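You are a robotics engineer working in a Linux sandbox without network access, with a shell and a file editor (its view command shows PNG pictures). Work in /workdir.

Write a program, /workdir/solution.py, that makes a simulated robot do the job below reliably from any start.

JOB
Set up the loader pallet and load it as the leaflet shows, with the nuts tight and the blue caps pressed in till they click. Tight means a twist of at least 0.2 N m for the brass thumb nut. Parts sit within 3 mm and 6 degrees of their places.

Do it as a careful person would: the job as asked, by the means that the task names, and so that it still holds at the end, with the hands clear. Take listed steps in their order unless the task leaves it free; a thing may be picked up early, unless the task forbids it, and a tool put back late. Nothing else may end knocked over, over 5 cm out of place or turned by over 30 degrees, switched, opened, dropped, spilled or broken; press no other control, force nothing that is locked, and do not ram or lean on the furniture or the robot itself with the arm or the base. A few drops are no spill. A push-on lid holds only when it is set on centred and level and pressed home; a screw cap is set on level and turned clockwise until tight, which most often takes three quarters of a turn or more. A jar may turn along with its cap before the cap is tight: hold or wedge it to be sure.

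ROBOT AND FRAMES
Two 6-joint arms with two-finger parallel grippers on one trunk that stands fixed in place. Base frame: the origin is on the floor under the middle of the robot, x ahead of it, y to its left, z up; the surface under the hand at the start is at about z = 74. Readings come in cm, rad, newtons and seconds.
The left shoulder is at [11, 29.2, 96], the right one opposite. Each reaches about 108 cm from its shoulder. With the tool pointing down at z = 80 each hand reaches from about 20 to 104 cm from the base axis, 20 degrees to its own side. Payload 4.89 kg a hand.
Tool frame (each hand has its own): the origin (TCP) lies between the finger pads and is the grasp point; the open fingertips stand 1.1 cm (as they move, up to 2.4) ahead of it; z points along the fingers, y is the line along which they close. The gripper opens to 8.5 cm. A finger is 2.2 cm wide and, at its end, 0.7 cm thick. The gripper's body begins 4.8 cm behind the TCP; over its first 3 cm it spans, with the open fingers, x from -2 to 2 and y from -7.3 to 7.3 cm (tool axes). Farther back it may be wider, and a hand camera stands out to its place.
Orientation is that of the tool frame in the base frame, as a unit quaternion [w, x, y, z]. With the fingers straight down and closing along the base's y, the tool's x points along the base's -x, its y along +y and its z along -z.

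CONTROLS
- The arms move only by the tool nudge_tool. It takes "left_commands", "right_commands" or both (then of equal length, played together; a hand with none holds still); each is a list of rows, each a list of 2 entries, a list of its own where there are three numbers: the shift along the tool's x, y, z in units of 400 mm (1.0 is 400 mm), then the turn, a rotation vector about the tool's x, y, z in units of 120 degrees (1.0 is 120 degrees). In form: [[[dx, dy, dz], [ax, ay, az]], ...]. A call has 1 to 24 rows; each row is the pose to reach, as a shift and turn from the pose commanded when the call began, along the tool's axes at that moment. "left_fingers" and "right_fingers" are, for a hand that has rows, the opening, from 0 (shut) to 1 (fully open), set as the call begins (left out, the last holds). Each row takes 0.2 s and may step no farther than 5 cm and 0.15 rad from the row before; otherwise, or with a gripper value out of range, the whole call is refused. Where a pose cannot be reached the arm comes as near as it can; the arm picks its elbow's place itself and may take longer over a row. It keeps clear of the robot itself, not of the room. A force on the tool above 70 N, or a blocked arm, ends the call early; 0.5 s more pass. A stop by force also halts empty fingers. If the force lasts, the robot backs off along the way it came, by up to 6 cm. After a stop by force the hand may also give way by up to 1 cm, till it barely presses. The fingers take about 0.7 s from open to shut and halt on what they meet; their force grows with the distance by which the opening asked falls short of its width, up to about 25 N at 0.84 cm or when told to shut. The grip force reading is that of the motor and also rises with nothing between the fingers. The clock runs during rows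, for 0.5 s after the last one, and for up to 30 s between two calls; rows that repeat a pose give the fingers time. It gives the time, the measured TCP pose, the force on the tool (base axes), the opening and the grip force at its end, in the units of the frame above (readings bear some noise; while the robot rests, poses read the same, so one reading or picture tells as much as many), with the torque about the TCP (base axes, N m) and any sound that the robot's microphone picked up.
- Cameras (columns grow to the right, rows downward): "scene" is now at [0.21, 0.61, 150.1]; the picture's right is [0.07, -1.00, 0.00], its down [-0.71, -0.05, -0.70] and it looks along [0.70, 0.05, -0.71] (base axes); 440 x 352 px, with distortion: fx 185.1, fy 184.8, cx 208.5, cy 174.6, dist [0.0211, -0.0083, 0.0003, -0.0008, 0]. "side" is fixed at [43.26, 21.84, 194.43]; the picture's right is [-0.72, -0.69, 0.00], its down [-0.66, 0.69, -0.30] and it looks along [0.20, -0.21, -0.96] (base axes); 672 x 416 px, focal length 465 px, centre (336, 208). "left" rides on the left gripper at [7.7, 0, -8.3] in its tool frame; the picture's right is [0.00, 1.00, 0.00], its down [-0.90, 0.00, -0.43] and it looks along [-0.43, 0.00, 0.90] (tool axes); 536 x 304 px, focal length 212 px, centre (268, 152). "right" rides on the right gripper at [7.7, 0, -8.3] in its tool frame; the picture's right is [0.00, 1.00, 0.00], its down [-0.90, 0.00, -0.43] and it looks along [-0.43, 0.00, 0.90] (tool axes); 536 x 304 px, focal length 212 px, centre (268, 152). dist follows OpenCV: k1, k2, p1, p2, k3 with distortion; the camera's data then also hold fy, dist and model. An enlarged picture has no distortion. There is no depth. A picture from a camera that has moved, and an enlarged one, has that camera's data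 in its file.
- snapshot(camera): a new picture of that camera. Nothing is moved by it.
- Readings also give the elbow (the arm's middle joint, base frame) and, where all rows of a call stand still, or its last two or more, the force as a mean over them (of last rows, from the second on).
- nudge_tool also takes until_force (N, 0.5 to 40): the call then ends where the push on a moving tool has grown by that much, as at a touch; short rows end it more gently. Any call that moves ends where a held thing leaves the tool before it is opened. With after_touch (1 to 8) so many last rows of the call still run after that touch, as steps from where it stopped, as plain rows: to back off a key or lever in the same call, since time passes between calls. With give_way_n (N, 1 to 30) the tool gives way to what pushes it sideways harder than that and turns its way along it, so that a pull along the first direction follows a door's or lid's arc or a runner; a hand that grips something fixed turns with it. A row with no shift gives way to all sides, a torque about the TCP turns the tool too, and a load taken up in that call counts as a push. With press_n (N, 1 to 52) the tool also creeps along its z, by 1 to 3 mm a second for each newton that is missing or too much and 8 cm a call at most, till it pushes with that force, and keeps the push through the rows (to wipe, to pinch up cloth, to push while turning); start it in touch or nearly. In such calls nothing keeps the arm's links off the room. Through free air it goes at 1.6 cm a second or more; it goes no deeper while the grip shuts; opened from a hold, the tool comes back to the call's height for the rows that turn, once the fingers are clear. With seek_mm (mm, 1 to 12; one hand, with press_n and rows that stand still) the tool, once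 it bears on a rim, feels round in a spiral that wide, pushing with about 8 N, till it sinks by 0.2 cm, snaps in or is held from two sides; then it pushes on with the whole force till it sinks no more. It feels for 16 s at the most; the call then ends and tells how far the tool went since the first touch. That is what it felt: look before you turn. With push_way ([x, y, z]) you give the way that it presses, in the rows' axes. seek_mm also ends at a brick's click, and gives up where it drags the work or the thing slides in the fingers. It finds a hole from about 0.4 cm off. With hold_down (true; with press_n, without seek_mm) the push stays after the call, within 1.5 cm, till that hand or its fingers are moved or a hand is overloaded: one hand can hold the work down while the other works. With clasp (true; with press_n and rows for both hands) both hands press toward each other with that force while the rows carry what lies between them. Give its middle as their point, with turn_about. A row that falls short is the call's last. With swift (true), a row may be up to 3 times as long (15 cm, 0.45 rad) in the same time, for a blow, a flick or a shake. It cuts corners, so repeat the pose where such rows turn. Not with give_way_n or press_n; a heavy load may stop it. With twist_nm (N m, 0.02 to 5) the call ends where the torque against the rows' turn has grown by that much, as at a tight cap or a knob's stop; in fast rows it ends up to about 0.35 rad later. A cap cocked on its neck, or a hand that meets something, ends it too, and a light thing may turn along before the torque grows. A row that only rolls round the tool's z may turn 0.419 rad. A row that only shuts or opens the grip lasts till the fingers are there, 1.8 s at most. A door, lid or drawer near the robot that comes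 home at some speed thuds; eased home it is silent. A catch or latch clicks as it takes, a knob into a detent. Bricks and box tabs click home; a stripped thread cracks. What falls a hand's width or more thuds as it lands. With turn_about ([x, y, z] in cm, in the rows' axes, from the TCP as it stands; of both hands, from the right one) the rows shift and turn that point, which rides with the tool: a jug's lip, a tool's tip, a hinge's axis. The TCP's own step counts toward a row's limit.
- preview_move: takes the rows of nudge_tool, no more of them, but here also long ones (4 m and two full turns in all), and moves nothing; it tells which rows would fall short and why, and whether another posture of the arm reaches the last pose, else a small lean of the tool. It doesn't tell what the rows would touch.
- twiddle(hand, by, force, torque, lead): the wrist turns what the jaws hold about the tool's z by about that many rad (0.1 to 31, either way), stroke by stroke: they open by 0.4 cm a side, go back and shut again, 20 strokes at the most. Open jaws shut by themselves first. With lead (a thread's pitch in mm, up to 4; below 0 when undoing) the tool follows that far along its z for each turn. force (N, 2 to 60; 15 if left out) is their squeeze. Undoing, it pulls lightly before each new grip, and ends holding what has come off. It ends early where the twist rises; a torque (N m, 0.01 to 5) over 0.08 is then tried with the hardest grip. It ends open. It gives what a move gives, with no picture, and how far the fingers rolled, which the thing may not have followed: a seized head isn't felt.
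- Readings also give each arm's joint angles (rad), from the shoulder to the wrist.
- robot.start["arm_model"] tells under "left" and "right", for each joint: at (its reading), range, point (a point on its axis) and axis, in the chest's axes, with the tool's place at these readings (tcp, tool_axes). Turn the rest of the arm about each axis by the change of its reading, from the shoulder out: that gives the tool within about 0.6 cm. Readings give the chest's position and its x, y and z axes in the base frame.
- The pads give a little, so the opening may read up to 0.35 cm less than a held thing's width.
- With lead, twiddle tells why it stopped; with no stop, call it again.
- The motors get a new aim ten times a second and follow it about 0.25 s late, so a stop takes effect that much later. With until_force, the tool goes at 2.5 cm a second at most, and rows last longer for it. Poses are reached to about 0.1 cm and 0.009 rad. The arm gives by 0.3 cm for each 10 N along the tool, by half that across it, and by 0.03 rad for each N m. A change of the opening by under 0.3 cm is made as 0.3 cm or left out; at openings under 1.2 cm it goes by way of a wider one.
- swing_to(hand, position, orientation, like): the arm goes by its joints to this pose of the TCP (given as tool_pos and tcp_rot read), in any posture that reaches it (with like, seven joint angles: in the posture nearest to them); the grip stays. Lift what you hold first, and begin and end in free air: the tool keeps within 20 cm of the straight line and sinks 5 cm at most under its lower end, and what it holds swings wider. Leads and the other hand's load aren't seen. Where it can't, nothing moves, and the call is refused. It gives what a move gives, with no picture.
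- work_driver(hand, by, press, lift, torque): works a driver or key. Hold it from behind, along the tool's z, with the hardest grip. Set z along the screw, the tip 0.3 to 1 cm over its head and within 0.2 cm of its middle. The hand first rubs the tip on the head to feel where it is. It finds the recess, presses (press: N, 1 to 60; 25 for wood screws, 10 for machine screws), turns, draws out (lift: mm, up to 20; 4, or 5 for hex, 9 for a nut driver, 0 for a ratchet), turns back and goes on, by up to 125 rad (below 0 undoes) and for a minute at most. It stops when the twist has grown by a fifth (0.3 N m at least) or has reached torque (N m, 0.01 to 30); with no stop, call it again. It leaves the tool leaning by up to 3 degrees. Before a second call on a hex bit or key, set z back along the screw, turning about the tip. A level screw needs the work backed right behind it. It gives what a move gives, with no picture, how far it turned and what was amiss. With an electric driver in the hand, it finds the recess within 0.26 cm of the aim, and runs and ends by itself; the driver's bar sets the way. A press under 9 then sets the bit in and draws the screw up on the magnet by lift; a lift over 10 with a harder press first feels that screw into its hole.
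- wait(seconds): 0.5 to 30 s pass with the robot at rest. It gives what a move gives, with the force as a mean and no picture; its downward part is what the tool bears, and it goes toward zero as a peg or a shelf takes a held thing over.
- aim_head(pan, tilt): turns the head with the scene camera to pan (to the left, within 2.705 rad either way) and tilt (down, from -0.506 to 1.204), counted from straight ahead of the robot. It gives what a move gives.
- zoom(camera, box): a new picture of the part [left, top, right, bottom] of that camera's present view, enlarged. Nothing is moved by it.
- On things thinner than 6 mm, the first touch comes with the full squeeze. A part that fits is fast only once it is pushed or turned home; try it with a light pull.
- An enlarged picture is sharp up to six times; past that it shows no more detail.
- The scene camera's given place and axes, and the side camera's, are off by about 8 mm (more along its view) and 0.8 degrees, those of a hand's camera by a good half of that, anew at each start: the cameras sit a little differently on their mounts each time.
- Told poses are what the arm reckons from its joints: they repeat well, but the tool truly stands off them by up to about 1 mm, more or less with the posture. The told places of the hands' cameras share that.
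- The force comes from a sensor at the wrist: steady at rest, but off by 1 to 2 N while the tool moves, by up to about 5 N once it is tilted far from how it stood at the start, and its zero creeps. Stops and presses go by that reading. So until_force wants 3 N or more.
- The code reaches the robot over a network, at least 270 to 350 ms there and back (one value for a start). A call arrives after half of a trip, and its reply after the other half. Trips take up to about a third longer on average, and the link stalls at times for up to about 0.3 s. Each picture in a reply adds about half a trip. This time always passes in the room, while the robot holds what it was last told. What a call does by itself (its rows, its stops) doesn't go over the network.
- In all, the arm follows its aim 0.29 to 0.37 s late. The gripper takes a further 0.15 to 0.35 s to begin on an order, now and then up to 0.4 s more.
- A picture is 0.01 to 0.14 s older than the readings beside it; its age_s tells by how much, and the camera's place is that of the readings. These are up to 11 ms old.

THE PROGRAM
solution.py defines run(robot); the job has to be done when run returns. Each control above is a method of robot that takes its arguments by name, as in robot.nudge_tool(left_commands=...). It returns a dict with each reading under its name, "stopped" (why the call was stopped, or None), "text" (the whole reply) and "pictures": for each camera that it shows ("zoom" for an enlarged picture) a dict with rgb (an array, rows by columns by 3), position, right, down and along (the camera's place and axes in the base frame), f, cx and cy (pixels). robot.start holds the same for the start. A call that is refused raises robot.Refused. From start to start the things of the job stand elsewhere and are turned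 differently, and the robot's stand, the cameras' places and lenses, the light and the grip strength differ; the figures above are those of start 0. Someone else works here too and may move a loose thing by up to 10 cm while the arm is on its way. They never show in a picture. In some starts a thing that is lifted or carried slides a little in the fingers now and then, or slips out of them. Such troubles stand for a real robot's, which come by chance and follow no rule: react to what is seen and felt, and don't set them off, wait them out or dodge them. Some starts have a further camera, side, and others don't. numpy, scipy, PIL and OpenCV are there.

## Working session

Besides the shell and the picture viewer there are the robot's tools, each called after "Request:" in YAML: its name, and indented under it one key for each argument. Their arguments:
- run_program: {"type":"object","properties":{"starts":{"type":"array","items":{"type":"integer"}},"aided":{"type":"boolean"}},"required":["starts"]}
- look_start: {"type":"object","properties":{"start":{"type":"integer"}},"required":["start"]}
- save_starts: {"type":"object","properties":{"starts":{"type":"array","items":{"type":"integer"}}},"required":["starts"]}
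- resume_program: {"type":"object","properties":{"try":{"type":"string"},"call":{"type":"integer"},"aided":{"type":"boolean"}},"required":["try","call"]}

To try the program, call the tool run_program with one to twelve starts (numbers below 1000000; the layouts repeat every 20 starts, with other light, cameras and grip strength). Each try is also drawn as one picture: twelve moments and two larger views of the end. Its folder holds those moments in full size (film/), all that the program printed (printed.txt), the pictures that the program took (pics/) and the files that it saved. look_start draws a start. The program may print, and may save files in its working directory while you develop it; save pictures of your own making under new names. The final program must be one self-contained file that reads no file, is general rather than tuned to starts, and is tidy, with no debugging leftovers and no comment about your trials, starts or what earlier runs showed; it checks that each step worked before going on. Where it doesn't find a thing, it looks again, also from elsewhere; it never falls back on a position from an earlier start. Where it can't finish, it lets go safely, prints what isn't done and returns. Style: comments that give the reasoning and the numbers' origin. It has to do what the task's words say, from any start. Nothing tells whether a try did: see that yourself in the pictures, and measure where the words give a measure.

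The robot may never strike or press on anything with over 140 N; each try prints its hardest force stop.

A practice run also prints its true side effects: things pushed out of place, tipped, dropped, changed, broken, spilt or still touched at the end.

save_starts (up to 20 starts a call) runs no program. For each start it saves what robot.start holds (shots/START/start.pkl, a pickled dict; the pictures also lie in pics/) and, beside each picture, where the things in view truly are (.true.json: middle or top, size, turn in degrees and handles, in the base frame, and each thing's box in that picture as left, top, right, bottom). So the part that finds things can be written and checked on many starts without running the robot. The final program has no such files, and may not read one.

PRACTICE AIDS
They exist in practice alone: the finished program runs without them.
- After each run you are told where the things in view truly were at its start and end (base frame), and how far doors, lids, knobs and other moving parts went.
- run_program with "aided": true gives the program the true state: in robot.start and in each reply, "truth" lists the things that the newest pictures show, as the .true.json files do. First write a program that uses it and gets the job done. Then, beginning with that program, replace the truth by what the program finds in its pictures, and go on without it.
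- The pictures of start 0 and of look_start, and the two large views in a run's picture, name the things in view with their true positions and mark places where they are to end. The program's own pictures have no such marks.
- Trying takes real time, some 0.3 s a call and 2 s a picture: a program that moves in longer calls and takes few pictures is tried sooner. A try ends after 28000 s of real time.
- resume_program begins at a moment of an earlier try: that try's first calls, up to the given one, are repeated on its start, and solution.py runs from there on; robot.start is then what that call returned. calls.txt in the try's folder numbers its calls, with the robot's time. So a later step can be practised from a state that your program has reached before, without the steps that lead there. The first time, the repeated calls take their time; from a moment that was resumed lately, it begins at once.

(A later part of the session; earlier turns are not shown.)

```bash
cd /workdir && ls && wc -l src/* dev/*.py && cat src/a_geometry.py
```

```text
__pycache__
dev
main.py
pics
runs
shots
solution.py
src
start0
   340 src/a_geometry.py
   286 src/b_vision.py
   183 src/c_motion.py
   155 src/d_scene.py
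   163 src/e_finding.py
   178 src/f_planning.py
   136 src/g_job.py
    57 dev/ba1.py
    64 dev/base.py
    31 dev/base2.py
    61 dev/geo.py
    28 dev/lathe.py
    46 dev/lib.py
    13 dev/mont.py
    17 dev/prof.py
    26 dev/prof2.py
    22 dev/prof3.py
    20 dev/rect.py
     6 dev/show.py
    14 dev/sv.py
    24 dev/t1.py
    12 dev/t10.py
    25 dev/t11.py
    16 dev/t2.py
    11 dev/t3.py
    23 dev/t4.py
     4 dev/t5.py
    20 dev/t6.py
    25 dev/t7.py
    11 dev/t8.py
    15 dev/t9.py
    26 dev/tail.py
  2058 total
"""Sets up the loader pallet and loads it in the leaflet's order.

Spacers, pocket plates, thumb nuts, finished hubs (back row), blue caps, cast
blanks (front row), lot marker.  Every part has an edge model that is fitted to
the hand cameras' pictures: to find it, to see how it lies in the fingers, and
to check it at its place.  Lengths are in cm, angles in rad, poses 4 x 4.
"""
import copy
import itertools

import cv2
import numpy as np
from scipy import ndimage
from scipy.spatial import cKDTree
from scipy.spatial.transform import Rotation


class Trouble(Exception):
    """A step did not work out; the caller may look again and repeat it."""


# ------------------------------------------------------------------- poses

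UP = np.array([0.0, 0.0, 1.0])
DOWN = np.diag([-1.0, 1.0, -1.0, 1.0])   # fingers down, closing along y


def frame(position=(0, 0, 0), turn=(0, 0, 0)):
    """Pose, or array of poses, from positions and rotation vectors."""
    position, turn = np.broadcast_arrays(np.array(position, float), np.array(turn, float))
    pose = np.tile(np.eye(4), position.shape[:-1] + (1, 1))
    matrices = Rotation.from_rotvec(turn.reshape(-1, 3).copy()).as_matrix()
    pose[..., :3, :3] = matrices.reshape(position.shape + (3,))
    pose[..., :3, 3] = position
    return pose


def spin(yaw):
    return frame(turn=np.multiply.outer(yaw, UP))


def lean(tilt):
    """Tool orientation with the fingers leaning toward +x by tilt."""
    return frame(turn=np.multiply.outer(tilt, [0, -1, 0])) @ DOWN


def raised(pose, height):
    return frame(np.multiply.outer(height, UP)) @ pose


def invert(pose):
    return np.linalg.inv(pose)


def apply(pose, points):
    return np.asarray(points, float) @ np.swapaxes(pose[..., :3, :3], -1, -2) + pose[..., None, :3, 3]


def spot(pose, point):
    return pose[..., :3, :3] @ np.asarray(point, float) + pose[..., :3, 3]


def turn_of(pose):
    return Rotation.from_matrix(pose[..., :3, :3]).as_rotvec()


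def yaw_of(pose):
    return np.arctan2(pose[..., 1, 0], pose[..., 0, 0])


def tilt_of(pose):
    return np.arccos(np.clip(pose[..., 2, 2], -1, 1))


def wrap(angle):
    return (angle + np.pi) % (2 * np.pi) - np.pi


def length(vectors):
    return np.linalg.norm(vectors, axis=-1)


def unit(vectors):
    return vectors / (length(vectors)[..., None] + 1e-12)


def lattice(*axes):
    """All combinations of the axes' values, one to a row."""
    return np.stack(np.meshgrid(*axes, indexing='ij'), -1).reshape(-1, len(axes)).astype(float)


def span(half, step):
    count = int(round(half / step))
    return np.arange(-count, count + 1) * step


def ring_of(radius, count):
    angles = np.arange(count) * 2 * np.pi / count
    return radius * np.stack([np.cos(angles), np.sin(angles)], 1)


def rectangle(x0, x1, y0, y1):
    return [(x0, y0), (x1, y0), (x1, y1), (x0, y1)]


def along_loop(loop, step):
    """Evenly spread points on a polygon's sides, and the sides' directions."""
    points, directions = [], []
    for a, b in zip(loop, np.roll(loop, -1, 0)):
        count = max(1, int(round(length(b - a) / step)))
        points.append(a + np.outer((np.arange(count) + 0.5) / count, b - a))
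        directions.append(np.tile(unit(b - a), (count, 1)))
    return np.vstack(points), np.vstack(directions)


def at_height(points, z):
    return np.column_stack([points, np.full(len(points), float(z))])


# ------------------------------------------------------------------ shapes

class Section:
    """A plane region, shrunk by a hair so that its own border lies outside."""

    def __init__(self, loops):
        corners = np.vstack(loops)
        self.scale = min(100.0, 1500 / np.ptp(corners, axis=0).max())
        self.origin = corners.min(0) - 3 / self.scale
        size = np.ceil(np.ptp(corners, axis=0) * self.scale).astype(int) + 7
        mask = np.zeros(size[::-1], np.uint8)
        cv2.fillPoly(mask, [np.round((loop - self.origin) * self.scale).astype(np.int32) for loop in loops], 1)
        self.mask = cv2.erode(mask, np.ones((5, 5), np.uint8)) > 0

    def holds(self, a, b):
        rows, columns = self.mask.shape
        column = np.clip(np.round((a - self.origin[0]) * self.scale), 0, columns - 1).astype(int)
        row = np.clip(np.round((b - self.origin[1]) * self.scale), 0, rows - 1).astype(int)
        return self.mask[row, column]


class Turned:
    """A solid of revolution about z; the profile lists (radius, height) anticlockwise."""

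    def __init__(self, profile, at=(0, 0, 0)):
        self.profile, self.pose = np.array(profile, float), frame(at)
        solid_core = np.outer(self.profile[:, 0] == 0, [0.1, 0])   # the axis is no border
        self.section = Section([self.profile - solid_core])

    def contains(self, points):
        return self.section.holds(length(points[..., :2]), points[..., 2])

    def edges(self, eye):
        """The profile's circles, and the flanks' outlines as seen from the eye."""
        points, directions = [], []
        for (r, z), (r2, z2) in zip(self.profile, np.roll(self.profile, -1, 0)):
            if r > 0:
                circle = ring_of(r, int(np.clip(40 * r, 24, 64)))
                points.append(at_height(circle, z))
                directions.append(at_height(circle[:, ::-1] * [-1, 1] / r, 0))
            if z2 - z > 0.3:
                grazing = (r + (r2 - r) * (eye[2] - z) / (z2 - z)) / (length(eye[:2]) + 1e-6)
                for side in (-1, 1) if abs(grazing) < 0.95 else ():
                    angle = np.arctan2(eye[1], eye[0]) + side * np.arccos(grazing)
                    a, b = np.array([[r, r, z], [r2, r2, z2]]) * [np.cos(angle), np.sin(angle), 1]
                    count = int((z2 - z) / 0.2)
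                    points.append(a + np.outer((np.arange(count) + 0.5) / count, b - a))
                    directions.append(np.tile(unit(b - a), (count, 1)))
        return np.vstack(points), np.vstack(directions)

    def skin(self):
        outline = np.vstack([self.profile, along_loop(self.profile, 0.8)[0]])
        points = np.vstack([at_height(ring_of(r, int(14 * r) + 1), z) for r, z in outline])
        return points[np.unique(np.round(points / 0.25), axis=0, return_index=True)[1]]


class Slab:
    """Polygons (an outline, then its holes) drawn out from one height to another."""

    def __init__(self, loops, bottom, top, step, pose=np.eye(4)):
        self.loops = [np.array(loop, float) for loop in loops]
        self.bottom, self.top, self.step, self.pose = bottom, top, step, pose
        self.section = Section(self.loops)
        sides = [along_loop(loop, step) for loop in self.loops]
        self.rim, self.rim_directions = (np.vstack(part) for part in zip(*sides))

    def contains(self, points):
        between = (points[..., 2] > self.bottom + 0.02) & (points[..., 2] < self.top - 0.02)
        return between & self.section.holds(points[..., 0], points[..., 1])

    def edges(self, eye):
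        points = [at_height(self.rim, self.top), at_height(self.rim, self.bottom)]
        directions = [at_height(self.rim_directions, 0)] * 2
        if self.top - self.bottom > 2:
            for z in np.arange(self.bottom + self.step / 2, self.top, self.step):
                points.append(at_height(self.loops[0], z))
                directions.append(np.tile(UP, (len(self.loops[0]), 1)))
        return np.vstack(points), np.vstack(directions)

    def skin(self):
        low, high = self.loops[0].min(0), self.loops[0].max(0)
        face = lattice(np.arange(low[0], high[0], self.step), np.arange(low[1], high[1], self.step))
        face = face[self.section.holds(face[:, 0], face[:, 1])]
        levels = np.arange(self.top, self.bottom, -1.5)
        return np.vstack([at_height(face, self.top)] + [at_height(self.rim, z) for z in levels])


class Shape:
    """A rigid thing made of solids."""

    # Steps along a line of sight: fine near the edge, then as far as the tallest part.
    STEPS = np.r_[np.arange(0.04, 0.5, 0.04), np.arange(0.5, 9, 0.15)]

    def __init__(self, *solids):
        self.solids = solids
        self.skin = np.vstack([apply(solid.pose, solid.skin()) for solid in solids])
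        self.low, self.high = self.skin.min(0), self.skin.max(0)
        self.radius = length(self.skin[:, :2]).max()
        self.middle = np.array([0, 0, (self.low[2] + self.high[2]) / 2])

    def contains(self, points):
        return np.any([solid.contains(apply(invert(solid.pose), points)) for solid in self.solids], 0)

    def edges(self, eye):
        """Points on the edges that show from the eye, and the edges' directions."""
        points, directions = [], []
        for solid in self.solids:
            p, d = solid.edges(spot(invert(solid.pose), eye))
            points.append(apply(solid.pose, p))
            directions.append(d @ solid.pose[:3, :3].T)
        points, directions = np.vstack(points), np.vstack(directions)
        sight = points[:, None] + self.STEPS[:, None] * unit(eye - points)[:, None]
        shown = ~self.contains(sight).any(1)
        return points[shown], directions[shown]


def cylinder(radius, bottom, top, at=(0, 0, 0)):
    return Turned([(0, bottom), (radius, bottom), (radius, top), (0, top)], at)


# The sizes below were measured in enlarged hand-camera pictures.  A part's
# origin is the middle of its underside.  The pallet's origin is on its top,
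# amid the studs; x runs along it toward the ring, y toward the back row.
TABLE_Z = 74.0
PALLET_THICK, SPACER_HIGH, PLATE_THICK, HUB_HIGH = 1.2, 1.5, 0.5, 7.2
STUD_X, ROW_Y, STUD_HIGH, RING_X, RING_HIGH = 13.8, 4.4, 2.92, 17.9, 0.88
POCKETS_X = (-8.0, 0.0, 8.0)
POST = np.array([4.0, 2.8])
CAP_PLUG = 1.12                     # how far a clicked cap reaches into the hub
PALLET_OUTLINE = rectangle(-16.41, 19.96, -10.43, 10.43)
STUDS = [(x, y) for y in (ROW_Y, -ROW_Y) for x in (-STUD_X, STUD_X)]


def stud(at=(0, 0, 0)):
    return Turned([(0, 0), (0.4, 0), (0.4, STUD_HIGH - 0.1), (0.3, STUD_HIGH), (0, STUD_HIGH)], at)


def socket(at=(0, 0, 0)):
    return Turned([(1.26, 0), (1.69, 0), (1.69, RING_HIGH), (1.26, RING_HIGH)], at)


PLATE_BODY = Slab(
    [[(15.3, -1.8), (15.3, 1.8), (12, 4.2), (-12, 4.2), (-15.3, 1.8), (-15.3, -1.8), (-12, -4.2), (12, -4.2)]]
    + [ring_of(3.54, 4) + (x, 0) for x in POCKETS_X]
    + [ring_of(0.463, 20) + (x, 0) for x in (-STUD_X, STUD_X)], 0, PLATE_THICK, 0.5)
PALLET_BODY = Slab([PALLET_OUTLINE], -PALLET_THICK, 0, 0.6)
PALLET_FITTINGS = [stud((x, y, 0)) for x, y in STUDS] + [socket((RING_X, 0, 0))]

SHAPES = {
    'spacer': Shape(Turned([(0.45, 0), (1, 0), (1, 1.43), (0.94, 1.5), (0.5, 1.5), (0.44, 1.44)])),
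    'nut': Shape(Turned([(0.44, 0), (0.97, 0), (0.97, 0.5), (1.36, 0.53), (1.36, 1.54), (1.3, 1.6),
                         (0.48, 1.6), (0.43, 1.54)])),
    'cap': Shape(Turned([(0, 0), (0.93, 0), (0.95, CAP_PLUG), (1.48, CAP_PLUG), (1.48, 1.4), (0.69, 1.4),
                         (0.69, 2.9), (0, 2.9)])),
    'hub': Shape(Turned([(1, 0), (2.3, 0), (2.3, 2.6), (3.3, 2.6), (3.3, 3.3), (3.05, 3.6), (1.8, 3.63),
                         (1.6, 3.85), (1.6, 7.08), (1.5, 7.2), (1.1, 7.2), (1, 7.08)])),
    'blank': Shape(Turned([(0.95, 0), (2.28, 0), (2.34, 2.65), (3.34, 2.65), (3.35, 3.5), (1.9, 3.8),
                           (1.7, 4), (1.63, 7.15), (1.5, 7.3), (0.98, 7.3)])),
    'marker': Shape(cylinder(1.19, 0, 2.8), Slab([rectangle(-2, 2, -0.2, 0.2)], 2.8, 5.8, 0.3)),
    'plate': Shape(PLATE_BODY, *[cylinder(0.6, 0.5, 2.3, (*(side * POST), 0)) for side in (-1, 1)]),
    'pallet': Shape(PALLET_BODY, *PALLET_FITTINGS),
    'outline': Shape(PALLET_BODY),
    'fittings': Shape(*PALLET_FITTINGS),
    'stud': Shape(stud()),
    'stud tip': Shape(stud(), cylinder(0.463, 0, SPACER_HIGH + PLATE_THICK)),
    'socket': Shape(socket()),
    # An A3 sheet that leans back on a stand; the origin is the middle of its lower edge.
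    'leaflet': Shape(Slab([rectangle(-21.1, 21.1, 0, 29.7)], -0.2, 0, 1.0, frame(turn=(np.radians(58.5), 0, 0)))),
    'bin': Shape(Slab([rectangle(-7.4, 7.4, -11.2, 11.2)], 0, 12.8, 1.0)),
}


# ----------------------------------------------------------------- gripper

FULL_OPENING = 8.5
PAD_HALF = 1.1
# The hand camera in the tool frame as the robot's description gives it; its
# axes are the picture's right, down and the line of sight.
CAMERA_PITCH = np.arcsin(0.4303)
CAMERA_MOUNT = frame((7.7, 0, -8.29), (0, -CAMERA_PITCH, 0)) @ spin(np.pi / 2)


def fingertip(opening):
    """How far the tips stand ahead of the TCP: they swing on 5.7 cm links."""
    return np.sqrt(5.715 ** 2 - (opening / 2 - 0.5) ** 2) - 3.27


def hand_boxes(opening):
    """The gripper as boxes (low corner, high corner) in the tool frame; the fingers come first."""
    y, z = opening / 2, fingertip(opening)
    finger = [((-PAD_HALF, y, z - 3.8), (PAD_HALF, y + 0.7, z)),               # pad
              ((-PAD_HALF, y + 0.7, z - 4.3), (PAD_HALF, y + 1.3, z - 0.6)),   # its back
              ((-2, y, -5), (2, y + 3.1, z - 4.2))]                            # knuckle
    other = [((a[0], -b[1], a[2]), (b[0], -a[1], b[2])) for a, b in finger]
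    body = [((-2, -7.3, -11), (2, 7.3, -4.8)),         # outer links
            ((-3.8, -4.2, -22), (3.8, 4.2, -7.8)),     # housing
            ((-5.5, -1.8, -16), (0, 1.8, -8.3)),       # plug
            ((0, -2.3, -16), (9.8, 2.3, -7.4))]        # camera
    return np.array(finger + other + body, float)


def box_distance(points, boxes):
    """Distance from each point to the nearest box; below zero inside one."""
    nearest = np.inf
    for low, high in boxes:
        outside = np.maximum(low - points, points - high)
        nearest = np.minimum(nearest, length(np.maximum(outside, 0)) + np.minimum(outside.max(-1), 0))
    return nearest


def sight_blocked(eye, points, boxes):
    """Whether the line from the eye to each point passes through a box."""
    rate = 1 / (points - eye + 1e-9)
    blocked = np.zeros(points.shape[:-1], bool)
    for low, high in boxes:
        a, b = (low - eye) * rate, (high - eye) * rate
        enters, leaves = np.minimum(a, b).max(-1), np.maximum(a, b).min(-1)
        blocked |= (enters < leaves) & (leaves > 0) & (enters < 1)
    return blocked
```

```bash
cd /workdir && cat src/b_vision.py
```

```text
# ---------------------------------------------------------------- pictures

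def picture_pose(picture):
    pose = frame(picture['position'])
    axes = np.column_stack([picture['right'], picture['down'], picture['along']])
    pose[:3, :3] = Rotation.from_matrix(axes).as_matrix()
    return pose


def sample(image, pixels, outside=0):
    """Interpolated image values; pixel (0.5, 0.5) is the middle of the first one."""
    flat = (np.clip(pixels, -9, 9999) - 0.5).astype(np.float32).reshape(-1, 2)
    padded = np.zeros((len(flat) // 1024 + 1, 1024, 2), np.float32)   # remap wants a modest 2-D map
    padded.reshape(-1, 2)[:len(flat)] = flat
    values = cv2.remap(image, padded, None, cv2.INTER_LINEAR, borderValue=(outside,) * 4)
    return values.reshape((-1,) + image.shape[2:])[:len(flat)].reshape(pixels.shape[:-1] + image.shape[2:])


def gradients(image, blur):
    smooth = cv2.GaussianBlur(image, (0, 0), blur)
    return cv2.Sobel(smooth, -1, 1, 0) / 8, cv2.Sobel(smooth, -1, 0, 1) / 8


def edge_field(image, blur, sharpness=1.0):
    """Edge direction as (cos 2a, sin 2a), fading out where the step is faint.

    The doubled angle makes dark-on-bright and bright-on-dark alike, as metal
    shows either way.  A step of about 7 % of the brightness counts half.
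    """
    gx, gy = gradients(image, blur)
    xx, yy, xy = (gx * gx).mean(2), (gy * gy).mean(2), (gx * gy).mean(2)
    level = cv2.GaussianBlur(image.mean(2), (0, 0), 3 * blur)
    faint = (0.05 * level + 2.5) / (2.5 * np.hypot(blur, sharpness))
    return np.dstack([xx - yy, 2 * xy]) / (xx + yy + faint ** 2)[..., None]


def doubled(normals):
    return np.stack([normals[..., 0] ** 2 - normals[..., 1] ** 2, 2 * normals[..., 0] * normals[..., 1]], -1)


class View:
    """A picture with its camera.  A hand camera's view follows the arm's calibration."""

    def __init__(self, picture, arm=None):
        self.image = picture['rgb'].astype(np.float32)
        self.size = np.array(self.image.shape[1::-1])
        self.focal, self.centre = picture['f'], np.array([picture['cx'], picture['cy']])
        self.arm, self.tool, self.fingers = arm, picture_pose(picture), []
        if arm:
            # The picture gives the finer axes, the arm's reading the steadier place.
            self.tool = self.tool @ invert(CAMERA_MOUNT)
            self.tool[:3, 3] = arm.pose[:3, 3]
            self.fingers = hand_boxes(arm.opening)[:6]
        self.gradients = gradients(self.image, 0.9)
        self.fields, self.hidden = {}, None

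    def without(self, things):
        """The same view, with the things blotted out."""
        other = copy.copy(self)
        other.hidden = np.any([thing.mask(self, 0.12) for thing in things], 0).astype(np.float32) if things else None
        return other

    def repainted(self, grey):
        """The same view with a grey picture in place of its own."""
        other = copy.copy(self)
        other.image = np.dstack([grey] * 3).astype(np.float32)
        other.gradients, other.fields = gradients(other.image, 0.9), {}
        return other

    @property
    def mount(self):
        return self.arm.mount if self.arm else np.eye(4)

    @property
    def camera(self):
        return self.tool @ self.mount

    @property
    def eye(self):
        return self.camera[:3, 3]

    def relative(self, pose):
        return invert(self.camera) @ pose

    def pixels(self, points):
        """Projects points that are given in the camera's frame."""
        return self.centre + self.focal * points[..., :2] / np.maximum(points[..., 2:], 0.1)

    def project(self, points):
        return self.pixels(apply(invert(self.camera), points))

    def detail(self, point):
        """Pixels to a cm at a point."""
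        return self.focal / length(point - self.eye)

    def slant(self, points):
        return np.arccos(unit(self.eye - points)[..., 2])

    def shows(self, points):
        """Whether points (camera frame) lie in the picture and clear of the fingers."""
        pixels = self.pixels(points)
        inside = np.all((pixels > 3) & (pixels < self.size - 3), -1)
        if self.hidden is not None:
            inside &= sample(self.hidden, pixels) == 0
        return inside & ~sight_blocked(self.mount[:3, 3], apply(self.mount, points), self.fingers)

    def painted(self, polygons, margin):
        """A mask of the picture: polygons (pixels), widened by so many pixels."""
        mask = np.zeros(self.image.shape[:2], np.uint8)
        polygons = [np.clip(polygon, -1e4, 1e4).astype(np.int32) for polygon in polygons]
        cv2.fillPoly(mask, polygons, 1)
        return cv2.polylines(mask, polygons, True, 1, 2 * int(margin) + 1) > 0

    def mask(self, clouds, margin):
        """The part of the picture that convex things take up, each given by points."""
        hulls = [cv2.convexHull(self.project(points).astype(np.float32))[:, 0] for points in clouds]
        return np.any([self.painted([hull], margin) for hull in hulls], 0)

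    def within(self, mask, points):
        return sample(mask.astype(np.float32), self.project(points)) > 0.99

    def edges(self, shape, relative):
        points, directions = shape.edges(invert(relative)[:3, 3])
        shown = self.shows(apply(relative, points))
        return points[shown], directions[shown], shown.mean()

    def outline(self, relative, points, directions):
        """Edge points in the picture, with their normals."""
        pixels = self.pixels(apply(relative, points))
        tangent = unit(self.pixels(apply(relative, points + 0.01 * directions)) - pixels)
        return pixels, tangent[..., ::-1] * [1, -1]

    def agreement(self, pixels, normals, blur):
        """How well the picture's edges follow an outline: 0 for chance, 1 at best."""
        blur = round(float(np.clip(blur, 0.8, 6)) * 2.5) / 2.5
        if blur not in self.fields:
            self.fields[blur] = edge_field(self.image, blur)
        return (sample(self.fields[blur], pixels) * doubled(normals)).sum(-1).mean(-1)

    def snap(self, pixels, normals, reach):
        """Distance along each normal to a near and strong edge, and a weight for it."""
        offsets = np.linspace(-reach, reach, int(3 * reach) + 3)
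        line = pixels[:, None] + offsets[:, None] * normals[:, None]
        gx, gy = (sample(g, line) for g in self.gradients)
        strength = length(gx * normals[:, None, :1] + gy * normals[:, None, 1:])
        before, middle, after = strength[:, :-2], strength[:, 1:-1], strength[:, 2:]
        merit = np.sqrt(middle) * (middle >= before) * (middle > after) * np.exp(-1.4 * (offsets[1:-1] / reach) ** 2)
        best = (np.arange(len(pixels)), merit.argmax(1))
        a, b, c = before[best], middle[best], after[best]
        fraction = np.clip(0.5 * (a - c) / np.minimum(a - 2 * b + c, -1e-6), -1, 1)
        weight = (merit[best] > 0) * b ** 2 / (b ** 2 + 5.0 ** 2)   # grain alone gives about 2
        return offsets[1:-1][best[1]] + fraction * (offsets[1] - offsets[0]), weight

    def score(self, shape, pose):
        """Agreement of a shape at a pose, and the share of its edges that is in sight."""
        relative = self.relative(pose)
        points, directions, share = self.edges(shape, relative)
        if len(points) < 12:
            return 0.0, 0.0
        blur = 0.025 * self.detail(pose[:3, 3])
        return float(self.agreement(*self.outline(relative, points, directions), blur)), share

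    def ratings(self, shape, poses, step):
        """The agreement for each of many like poses, step apart."""
        relative = self.relative(poses)
        points, directions, _ = self.edges(shape, relative[len(poses) // 2])
        if len(points) < 12:
            return np.zeros(len(poses))
        thin = slice(None, None, len(points) // 150 + 1)
        blur = 0.45 * step * self.detail(poses[len(poses) // 2][:3, 3])
        return np.concatenate([self.agreement(*self.outline(chunk, points[thin], directions[thin]), blur)
                               for chunk in np.array_split(relative, len(poses) // 2000 + 1)])

    def search(self, shape, poses, step):
        """The best of those poses, and its agreement."""
        ratings = self.ratings(shape, poses, step)
        return poses[ratings.argmax()], float(ratings.max())


def solve(misfit, x, spread, tolerance):
    """Robust Gauss-Newton steps.  misfit gives (errors, weights); spread is how far x may be from 0."""
    for _ in range(4):
        errors, weights = misfit(x)
        slopes = np.column_stack([(misfit(x + 1e-4 * e)[0] - errors) / 1e-4 for e in np.eye(len(x))])
        weighted = slopes.T * weights / (1 + (errors / tolerance) ** 2)
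        x = x - np.linalg.solve(weighted @ slopes + np.diag(spread ** -2.0), weighted @ errors + x / spread ** 2)
    return x


def fit(views, shape, relatives, spread, reach, x=None):
    """Pulls a shape's edges onto the pictures' edges, from at most reach (cm) away.

    relatives(x) gives the shape's pose in each view's camera for the unknowns x.
    """
    spread = np.array(spread, float)
    x = np.zeros(len(spread)) if x is None else x
    for share in (1, 0.7, 0.45, 0.3, 0.2):
        targets = []
        for view, relative in zip(views, relatives(x)):
            points, directions, _ = view.edges(shape, relative)
            pixels, normals = view.outline(relative, points, directions)
            within = max(2.0, share * reach * view.focal / length(relative[:3, 3]))
            offsets, weights = view.snap(pixels, normals, within)
            targets.append((view, points, pixels + offsets[:, None] * normals, normals / within, weights))

        def misfit(x):
            errors = [((view.pixels(apply(relative, points)) - pixels) * normals).sum(1)
                      for (view, points, pixels, normals, _), relative in zip(targets, relatives(x))]
            return np.concatenate(errors), np.concatenate([target[4] for target in targets])

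        x = solve(misfit, x, spread, 0.3)
    return x


def varied(pose, change, pivot=(0, 0, 0)):
    """The pose shifted by change[:3] and turned about its pivot by change[3:], in the outer axes."""
    centre = spot(pose, pivot)
    return frame(centre + change[..., :3], change[..., 3:]) @ frame(-centre) @ pose


FIXED = 1e-4   # the spread of an unknown that is not to change


def refine(views, shape, pose, spread, reach):
    """Fits a pose; spread is for x, y, z and the three turns."""
    cameras = [invert(view.camera) for view in views]
    x = fit(views, shape, lambda x: [camera @ varied(pose, x, shape.middle) for camera in cameras], spread, reach)
    return varied(pose, x, shape.middle)


def shifts(pose, half, step, yaws=(0.0,)):
    """Poses on a level grid around a pose."""
    grid = lattice(span(half, step), span(half, step), [0], [0], [0], yaws)
    return varied(pose, grid)


class Ground:
    """A square grid in the base frame's x and y, on which pictures are laid out flat."""

    def __init__(self, low, high, step):
        self.step, self.low = step, np.array(low, float)
        xs, ys = (np.arange(a, b, step) for a, b in zip(low, high))
        self.points = np.dstack(np.meshgrid(xs, ys))

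    def at(self, z):
        return np.dstack([self.points, np.full(self.points.shape[:2], z)])

    def cells(self, points):
        index = np.round((points[..., :2] - self.low) / self.step).astype(int)
        index = np.clip(index, 0, np.array(self.points.shape[1::-1]) - 1)
        return index[..., 1], index[..., 0]

    def picture(self, view, z):
        """The view as it falls on the level z, and the size of its pixels in cells."""
        pixel_size = (view.eye[2] - np.mean(z)) / view.focal / self.step
        image = view.image if pixel_size > 0.7 else cv2.GaussianBlur(view.image, (0, 0), 0.5 / pixel_size)
        return sample(image, view.project(self.at(z))), pixel_size

    def field(self, view, z, blur, usable):
        """The edge field of that picture; usable masks the view."""
        picture, pixel_size = self.picture(view, z)
        field = edge_field(picture, max(blur / self.step, 0.6 * pixel_size), pixel_size)
        return field * view.within(usable, self.at(z))[..., None]

    def match(self, field, points, normals):
        """For each cell, the agreement of a flat outline whose origin is put there."""
        half = int(np.abs(points).max() / self.step) + 2
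        kernel = np.zeros((2 * half + 1, 2 * half + 1, 2), np.float32)
        index = np.round(points / self.step).astype(int) + half
        np.add.at(kernel, (index[:, 1], index[:, 0]), doubled(normals) / len(points))
        return sum(cv2.filter2D(np.ascontiguousarray(field[..., k]), -1, kernel[..., k],
                                borderType=cv2.BORDER_CONSTANT) for k in (0, 1))

    def match_turning(self, field, points, directions, yaws):
        """The best agreement of an outline over the yaws, and that yaw, for each cell."""
        turns = spin(yaws)[:, :2, :2]
        scores = np.array([self.match(field, points @ turn.T, (directions[:, ::-1] * [1, -1]) @ turn.T)
                           for turn in turns])
        return scores.max(0), yaws[scores.argmax(0)]

    def peaks(self, scores, least, apart):
        """Cells of the local maxima above least, best first."""
        top = (scores >= ndimage.maximum_filter(scores, int(2 * apart / self.step) + 1)) & (scores > least)
        return sorted(zip(*np.nonzero(top)), key=lambda cell: -scores[cell])
```

```bash
cd /workdir && cat src/c_motion.py
```

```text
# -------------------------------------------------------------------- arms

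ROLL_LIMIT = 2.9      # the last joint ends at 3.05
ROW_SHIFT, ROW_TURN, ROW_ROLL, ROWS = 4.4, 0.14, 0.4, 24   # just inside what nudge_tool takes
WOBBLE = 0.05         # how far the tool comes to rest from the commanded pose
ACROSS = 33.0         # how far a hand may work on the other's side, where that one waits
ROOMY = 3.0           # more clearance than this counts for nothing


def box_clearance(poses, boxes, points, under):
    """For each pose, the gap between the boxes and those points that are not well under them."""
    gaps, inverses = np.full(len(poses), ROOMY), invert(poses)
    for box in boxes:
        corners = apply(poses, lattice(*np.transpose(box)))
        lowest = corners[..., 2].min(1) - under
        low, high = corners.min((0, 1)) - ROOMY, corners.max((0, 1)) + ROOMY
        low[2] = lowest.min()
        near = points[np.all((points > low) & (points < high), 1)]
        if len(near):
            distances = box_distance(apply(inverses, near), [box])
            gaps = np.minimum(gaps, np.where(near[:, 2] > lowest[:, None], distances, ROOMY).min(1))
        gaps[lowest < TABLE_Z] = -1
    return gaps


def straight(start, goal, shift=ROW_SHIFT, turn=ROW_TURN):
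    """Rows from one pose to another, without the first."""
    change = np.r_[goal[:3, 3] - start[:3, 3], turn_of(goal @ invert(start))]
    count = int(max(length(change[:3]) / shift, length(change[3:]) / turn)) + 1
    return varied(start, np.outer(np.arange(1, count + 1) / count, change))


class Arm:
    """One arm: its reach, its moves and its camera."""

    def __init__(self, robot, name):
        self.robot, self.name, self.side = robot, name, 1 if name == 'left' else -1
        self.mount = CAMERA_MOUNT
        self.held, self.hold = None, None   # the thing in the fingers and its pose in the tool frame
        self.heard = ''
        self.read(robot.start)
        self.aim, self.doubt = self.pose, WOBBLE

        model, chest = robot.start['arm_model'][name], np.array(robot.start['chest position'])
        points, axes, tcp = np.array(model['point']), np.array(model['axis']), np.array(model['tcp'])
        self.shoulder = points[0] + chest
        self.upper, self.fore = (length(np.cross(points[a] - points[b], axes[1])) for a, b in ((3, 1), (4, 3)))
        self.offset = (points[5] - points[0]) @ axes[1]
        self.link, self.hand = np.abs(axes[5:] @ (tcp - points[5]))

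    def read(self, reply):
        w, x, y, z = reply[self.name + '_tcp_rot']
        self.pose = frame(reply[self.name + '_tool_pos'], Rotation.from_quat([x, y, z, w]).as_rotvec())
        self.opening = min(reply[self.name + '_width'], FULL_OPENING)
        self.force = np.array(reply[self.name + '_force'])
        self.twist = reply[self.name + '_moment'][2]
        self.heard += str(reply.get('heard', ''))
        return reply

    @property
    def load(self):
        """The held thing where it is now."""
        return Thing(self.held.kind, self.pose @ self.hold)

    def posture(self, poses):
        """For tool poses: the reach to spare, the last joint's angle, the arm's heading and points on the wrist."""
        along = poses[..., :3, 2]
        wrist = poses[..., :3, 3] - self.hand * along
        out = wrist - self.shoulder
        radius = np.maximum(length(out[..., :2]), abs(self.offset) + 1)
        heading = np.arctan2(out[..., 1], out[..., 0]) - np.arcsin(self.offset / radius)
        across = spin(heading)[..., :3, 1]
        link = unit(np.cross(along, across))
        knee = wrist - self.link * link
        forearm_end = knee - self.offset * across
        # 0.4 cm short of straight keeps the elbow bent by 0.2 rad.
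        spare = self.upper + self.fore - 0.4 - length(forearm_end - self.shoulder)
        roll = np.arctan2((np.cross(link, poses[..., :3, 0]) * along).sum(-1), -(link * poses[..., :3, 0]).sum(-1))
        return spare, roll, heading, np.stack([wrist, knee, forearm_end], -2)

    def reaches(self, poses):
        spare, roll, _, _ = self.posture(poses)
        return (spare > 0) & (np.abs(roll) < ROLL_LIMIT) & (self.side * poses[..., 1, 3] > -ACROSS)

    def drawn_in(self, poses):
        """The poses, moved toward the shoulder where they lie out of reach."""
        poses = poses.copy()
        for _ in range(3):
            spare, _, heading, _ = self.posture(poses)
            poses[..., :3, 3] += np.minimum(spare - 0.05, 0)[..., None] * spin(heading)[..., :3, 0]
        return poses

    def clearance(self, poses, opening, points, under=0.12):
        """For each pose, the gap between the points and the gripper or the wrist."""
        boxes = hand_boxes(opening)
        gaps = np.minimum(box_clearance(poses, boxes[:6], points, under),
                          box_clearance(poses, boxes[6:], points, max(under, 1.0)) - 0.3)   # the body is known roughly
        joints = self.posture(poses)[3]
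        tall = points[points[:, 2] > joints[..., 2].min() - 10]
        if len(tall):
            gaps = np.minimum(gaps, cKDTree(tall).query(joints)[0].min(-1) - 7)   # the housings' radius
        return np.minimum(gaps, joints[..., 2].min(-1) - 7 - TABLE_Z)

    def sweep(self, start, goal):
        """Rows between two poses that turn the way round which the last joint allows."""
        yaws, leans = [], []
        for pose in (start, goal):
            axis = np.cross(UP, -pose[:3, 2])
            leans.append(unit(axis) * np.arccos(np.clip(-pose[2, 2], -1, 1)))
            _, roll, heading, _ = self.posture(pose)
            yaws.append(heading + roll + wrap(yaw_of(frame(turn=-leans[-1]) @ pose @ DOWN) - heading - roll))
        turn = np.hypot(yaws[1] - yaws[0], 1.2 * length(leans[1] - leans[0]))
        count = int(max(length(goal[:3, 3] - start[:3, 3]) / ROW_SHIFT, turn / ROW_TURN)) + 1
        position, yaw, tilt = (np.linspace(*ends, count + 1)[1:] for ends in ((start[:3, 3], goal[:3, 3]), yaws, leans))
        return frame(position, tilt) @ spin(yaw) @ DOWN

    def send(self, poses, opening=None, **options):
        """One call of nudge_tool.  Rows count from the commanded pose, so that is kept track of."""
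        steps = invert(self.aim) @ np.array(poses)
        rows = np.stack([steps[:, :3, 3] / 40, turn_of(steps) / np.radians(120)], 1).tolist()
        if opening is not None:
            options[self.name + '_fingers'] = float(np.clip(opening / FULL_OPENING, 0, 1))
        reply = self.read(self.robot.nudge_tool(**{self.name + '_commands': rows}, **options))
        self.aim = poses[-1]
        if reply['stopped'] or 'press_n' in options:
            self.aim, self.doubt = self.pose, 2 * WOBBLE
        return reply

    def follow(self, poses, opening=None):
        """Moves through free air along the poses; tells whether the tool got to the last one."""
        rows = []
        for start, goal in zip([self.aim, *poses], poses):
            rows.extend(straight(start, goal, 4.8, 0.147))
        way = length(np.diff([row[:3, 3] for row in [self.aim, *rows]], axis=0)).sum()
        for part in np.array_split(rows, (len(rows) - 1) // ROWS + 1):
            reply = self.send(part, opening)
            if reply['stopped']:
                raise Trouble(f'the {self.name} arm was stopped: {reply["stopped"]}')
        # The commanded pose is not told.  Its estimate drifts with the way gone, as
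        # orientations read to 0.002 rad only, and each reading pulls it back.
        error = np.r_[self.pose[:3, 3] - self.aim[:3, 3], turn_of(self.pose @ invert(self.aim))]
        arrived = length(error[:3]) < 0.4
        self.doubt = np.hypot(self.doubt, 0.001 * way + 0.01) if arrived else 1.0
        gain = self.doubt ** 2 / (self.doubt ** 2 + WOBBLE ** 2)
        self.aim, self.doubt = varied(self.aim, gain * error), self.doubt * np.sqrt(1 - gain)
        return arrived

    def glide(self, goal, opening=None, shift=ROW_SHIFT):
        for _ in range(3):
            if self.follow(straight(self.aim, goal, shift), opening):
                return
        raise Trouble(f'the {self.name} arm does not get to its pose')

    def feel(self, goal, force, step):
        """Goes to the goal or to a touch; tells whether it touched.

        A stop comes 0.3 s late, so short rows make it gentle.
        """
        rows = straight(self.aim, goal, max(step, length(goal[:3, 3] - self.aim[:3, 3]) / (ROWS - 1)))
        return bool(self.send(rows, until_force=force)['stopped'])

    def press(self, force, rows=5, **options):
        """Presses straight down, however the tool leans."""
        return self.send([self.aim] * rows, press_n=force, push_way=(-self.aim[2, :3]).tolist(), **options)

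    def rise(self, height):
        self.follow(straight(self.aim, self.drawn_in(raised(self.aim, height)), 1.2))

    def grip(self, opening):
        """Sets the fingers; a row that stands still lasts till they are there."""
        return self.send([self.aim] * 2, opening)

    def view(self, target=None, zoom=1.0):
        """A picture from the hand's camera, enlarged about a point."""
        if zoom <= 1:
            return View(self.robot.snapshot(camera=self.name)['pictures'][self.name], self)
        picture = self.robot.start['pictures'][self.name]
        size, point = np.array(picture['rgb'].shape[1::-1]), spot(invert(self.pose @ self.mount), target)
        middle = np.clip(size / 2 + picture['f'] * point[:2] / point[2], size / zoom / 2, size - size / zoom / 2)
        box = np.round(np.r_[middle - size / zoom / 2, middle + size / zoom / 2]).astype(int).tolist()
        return View(self.robot.zoom(camera=self.name, box=box)['pictures']['zoom'], self)
```

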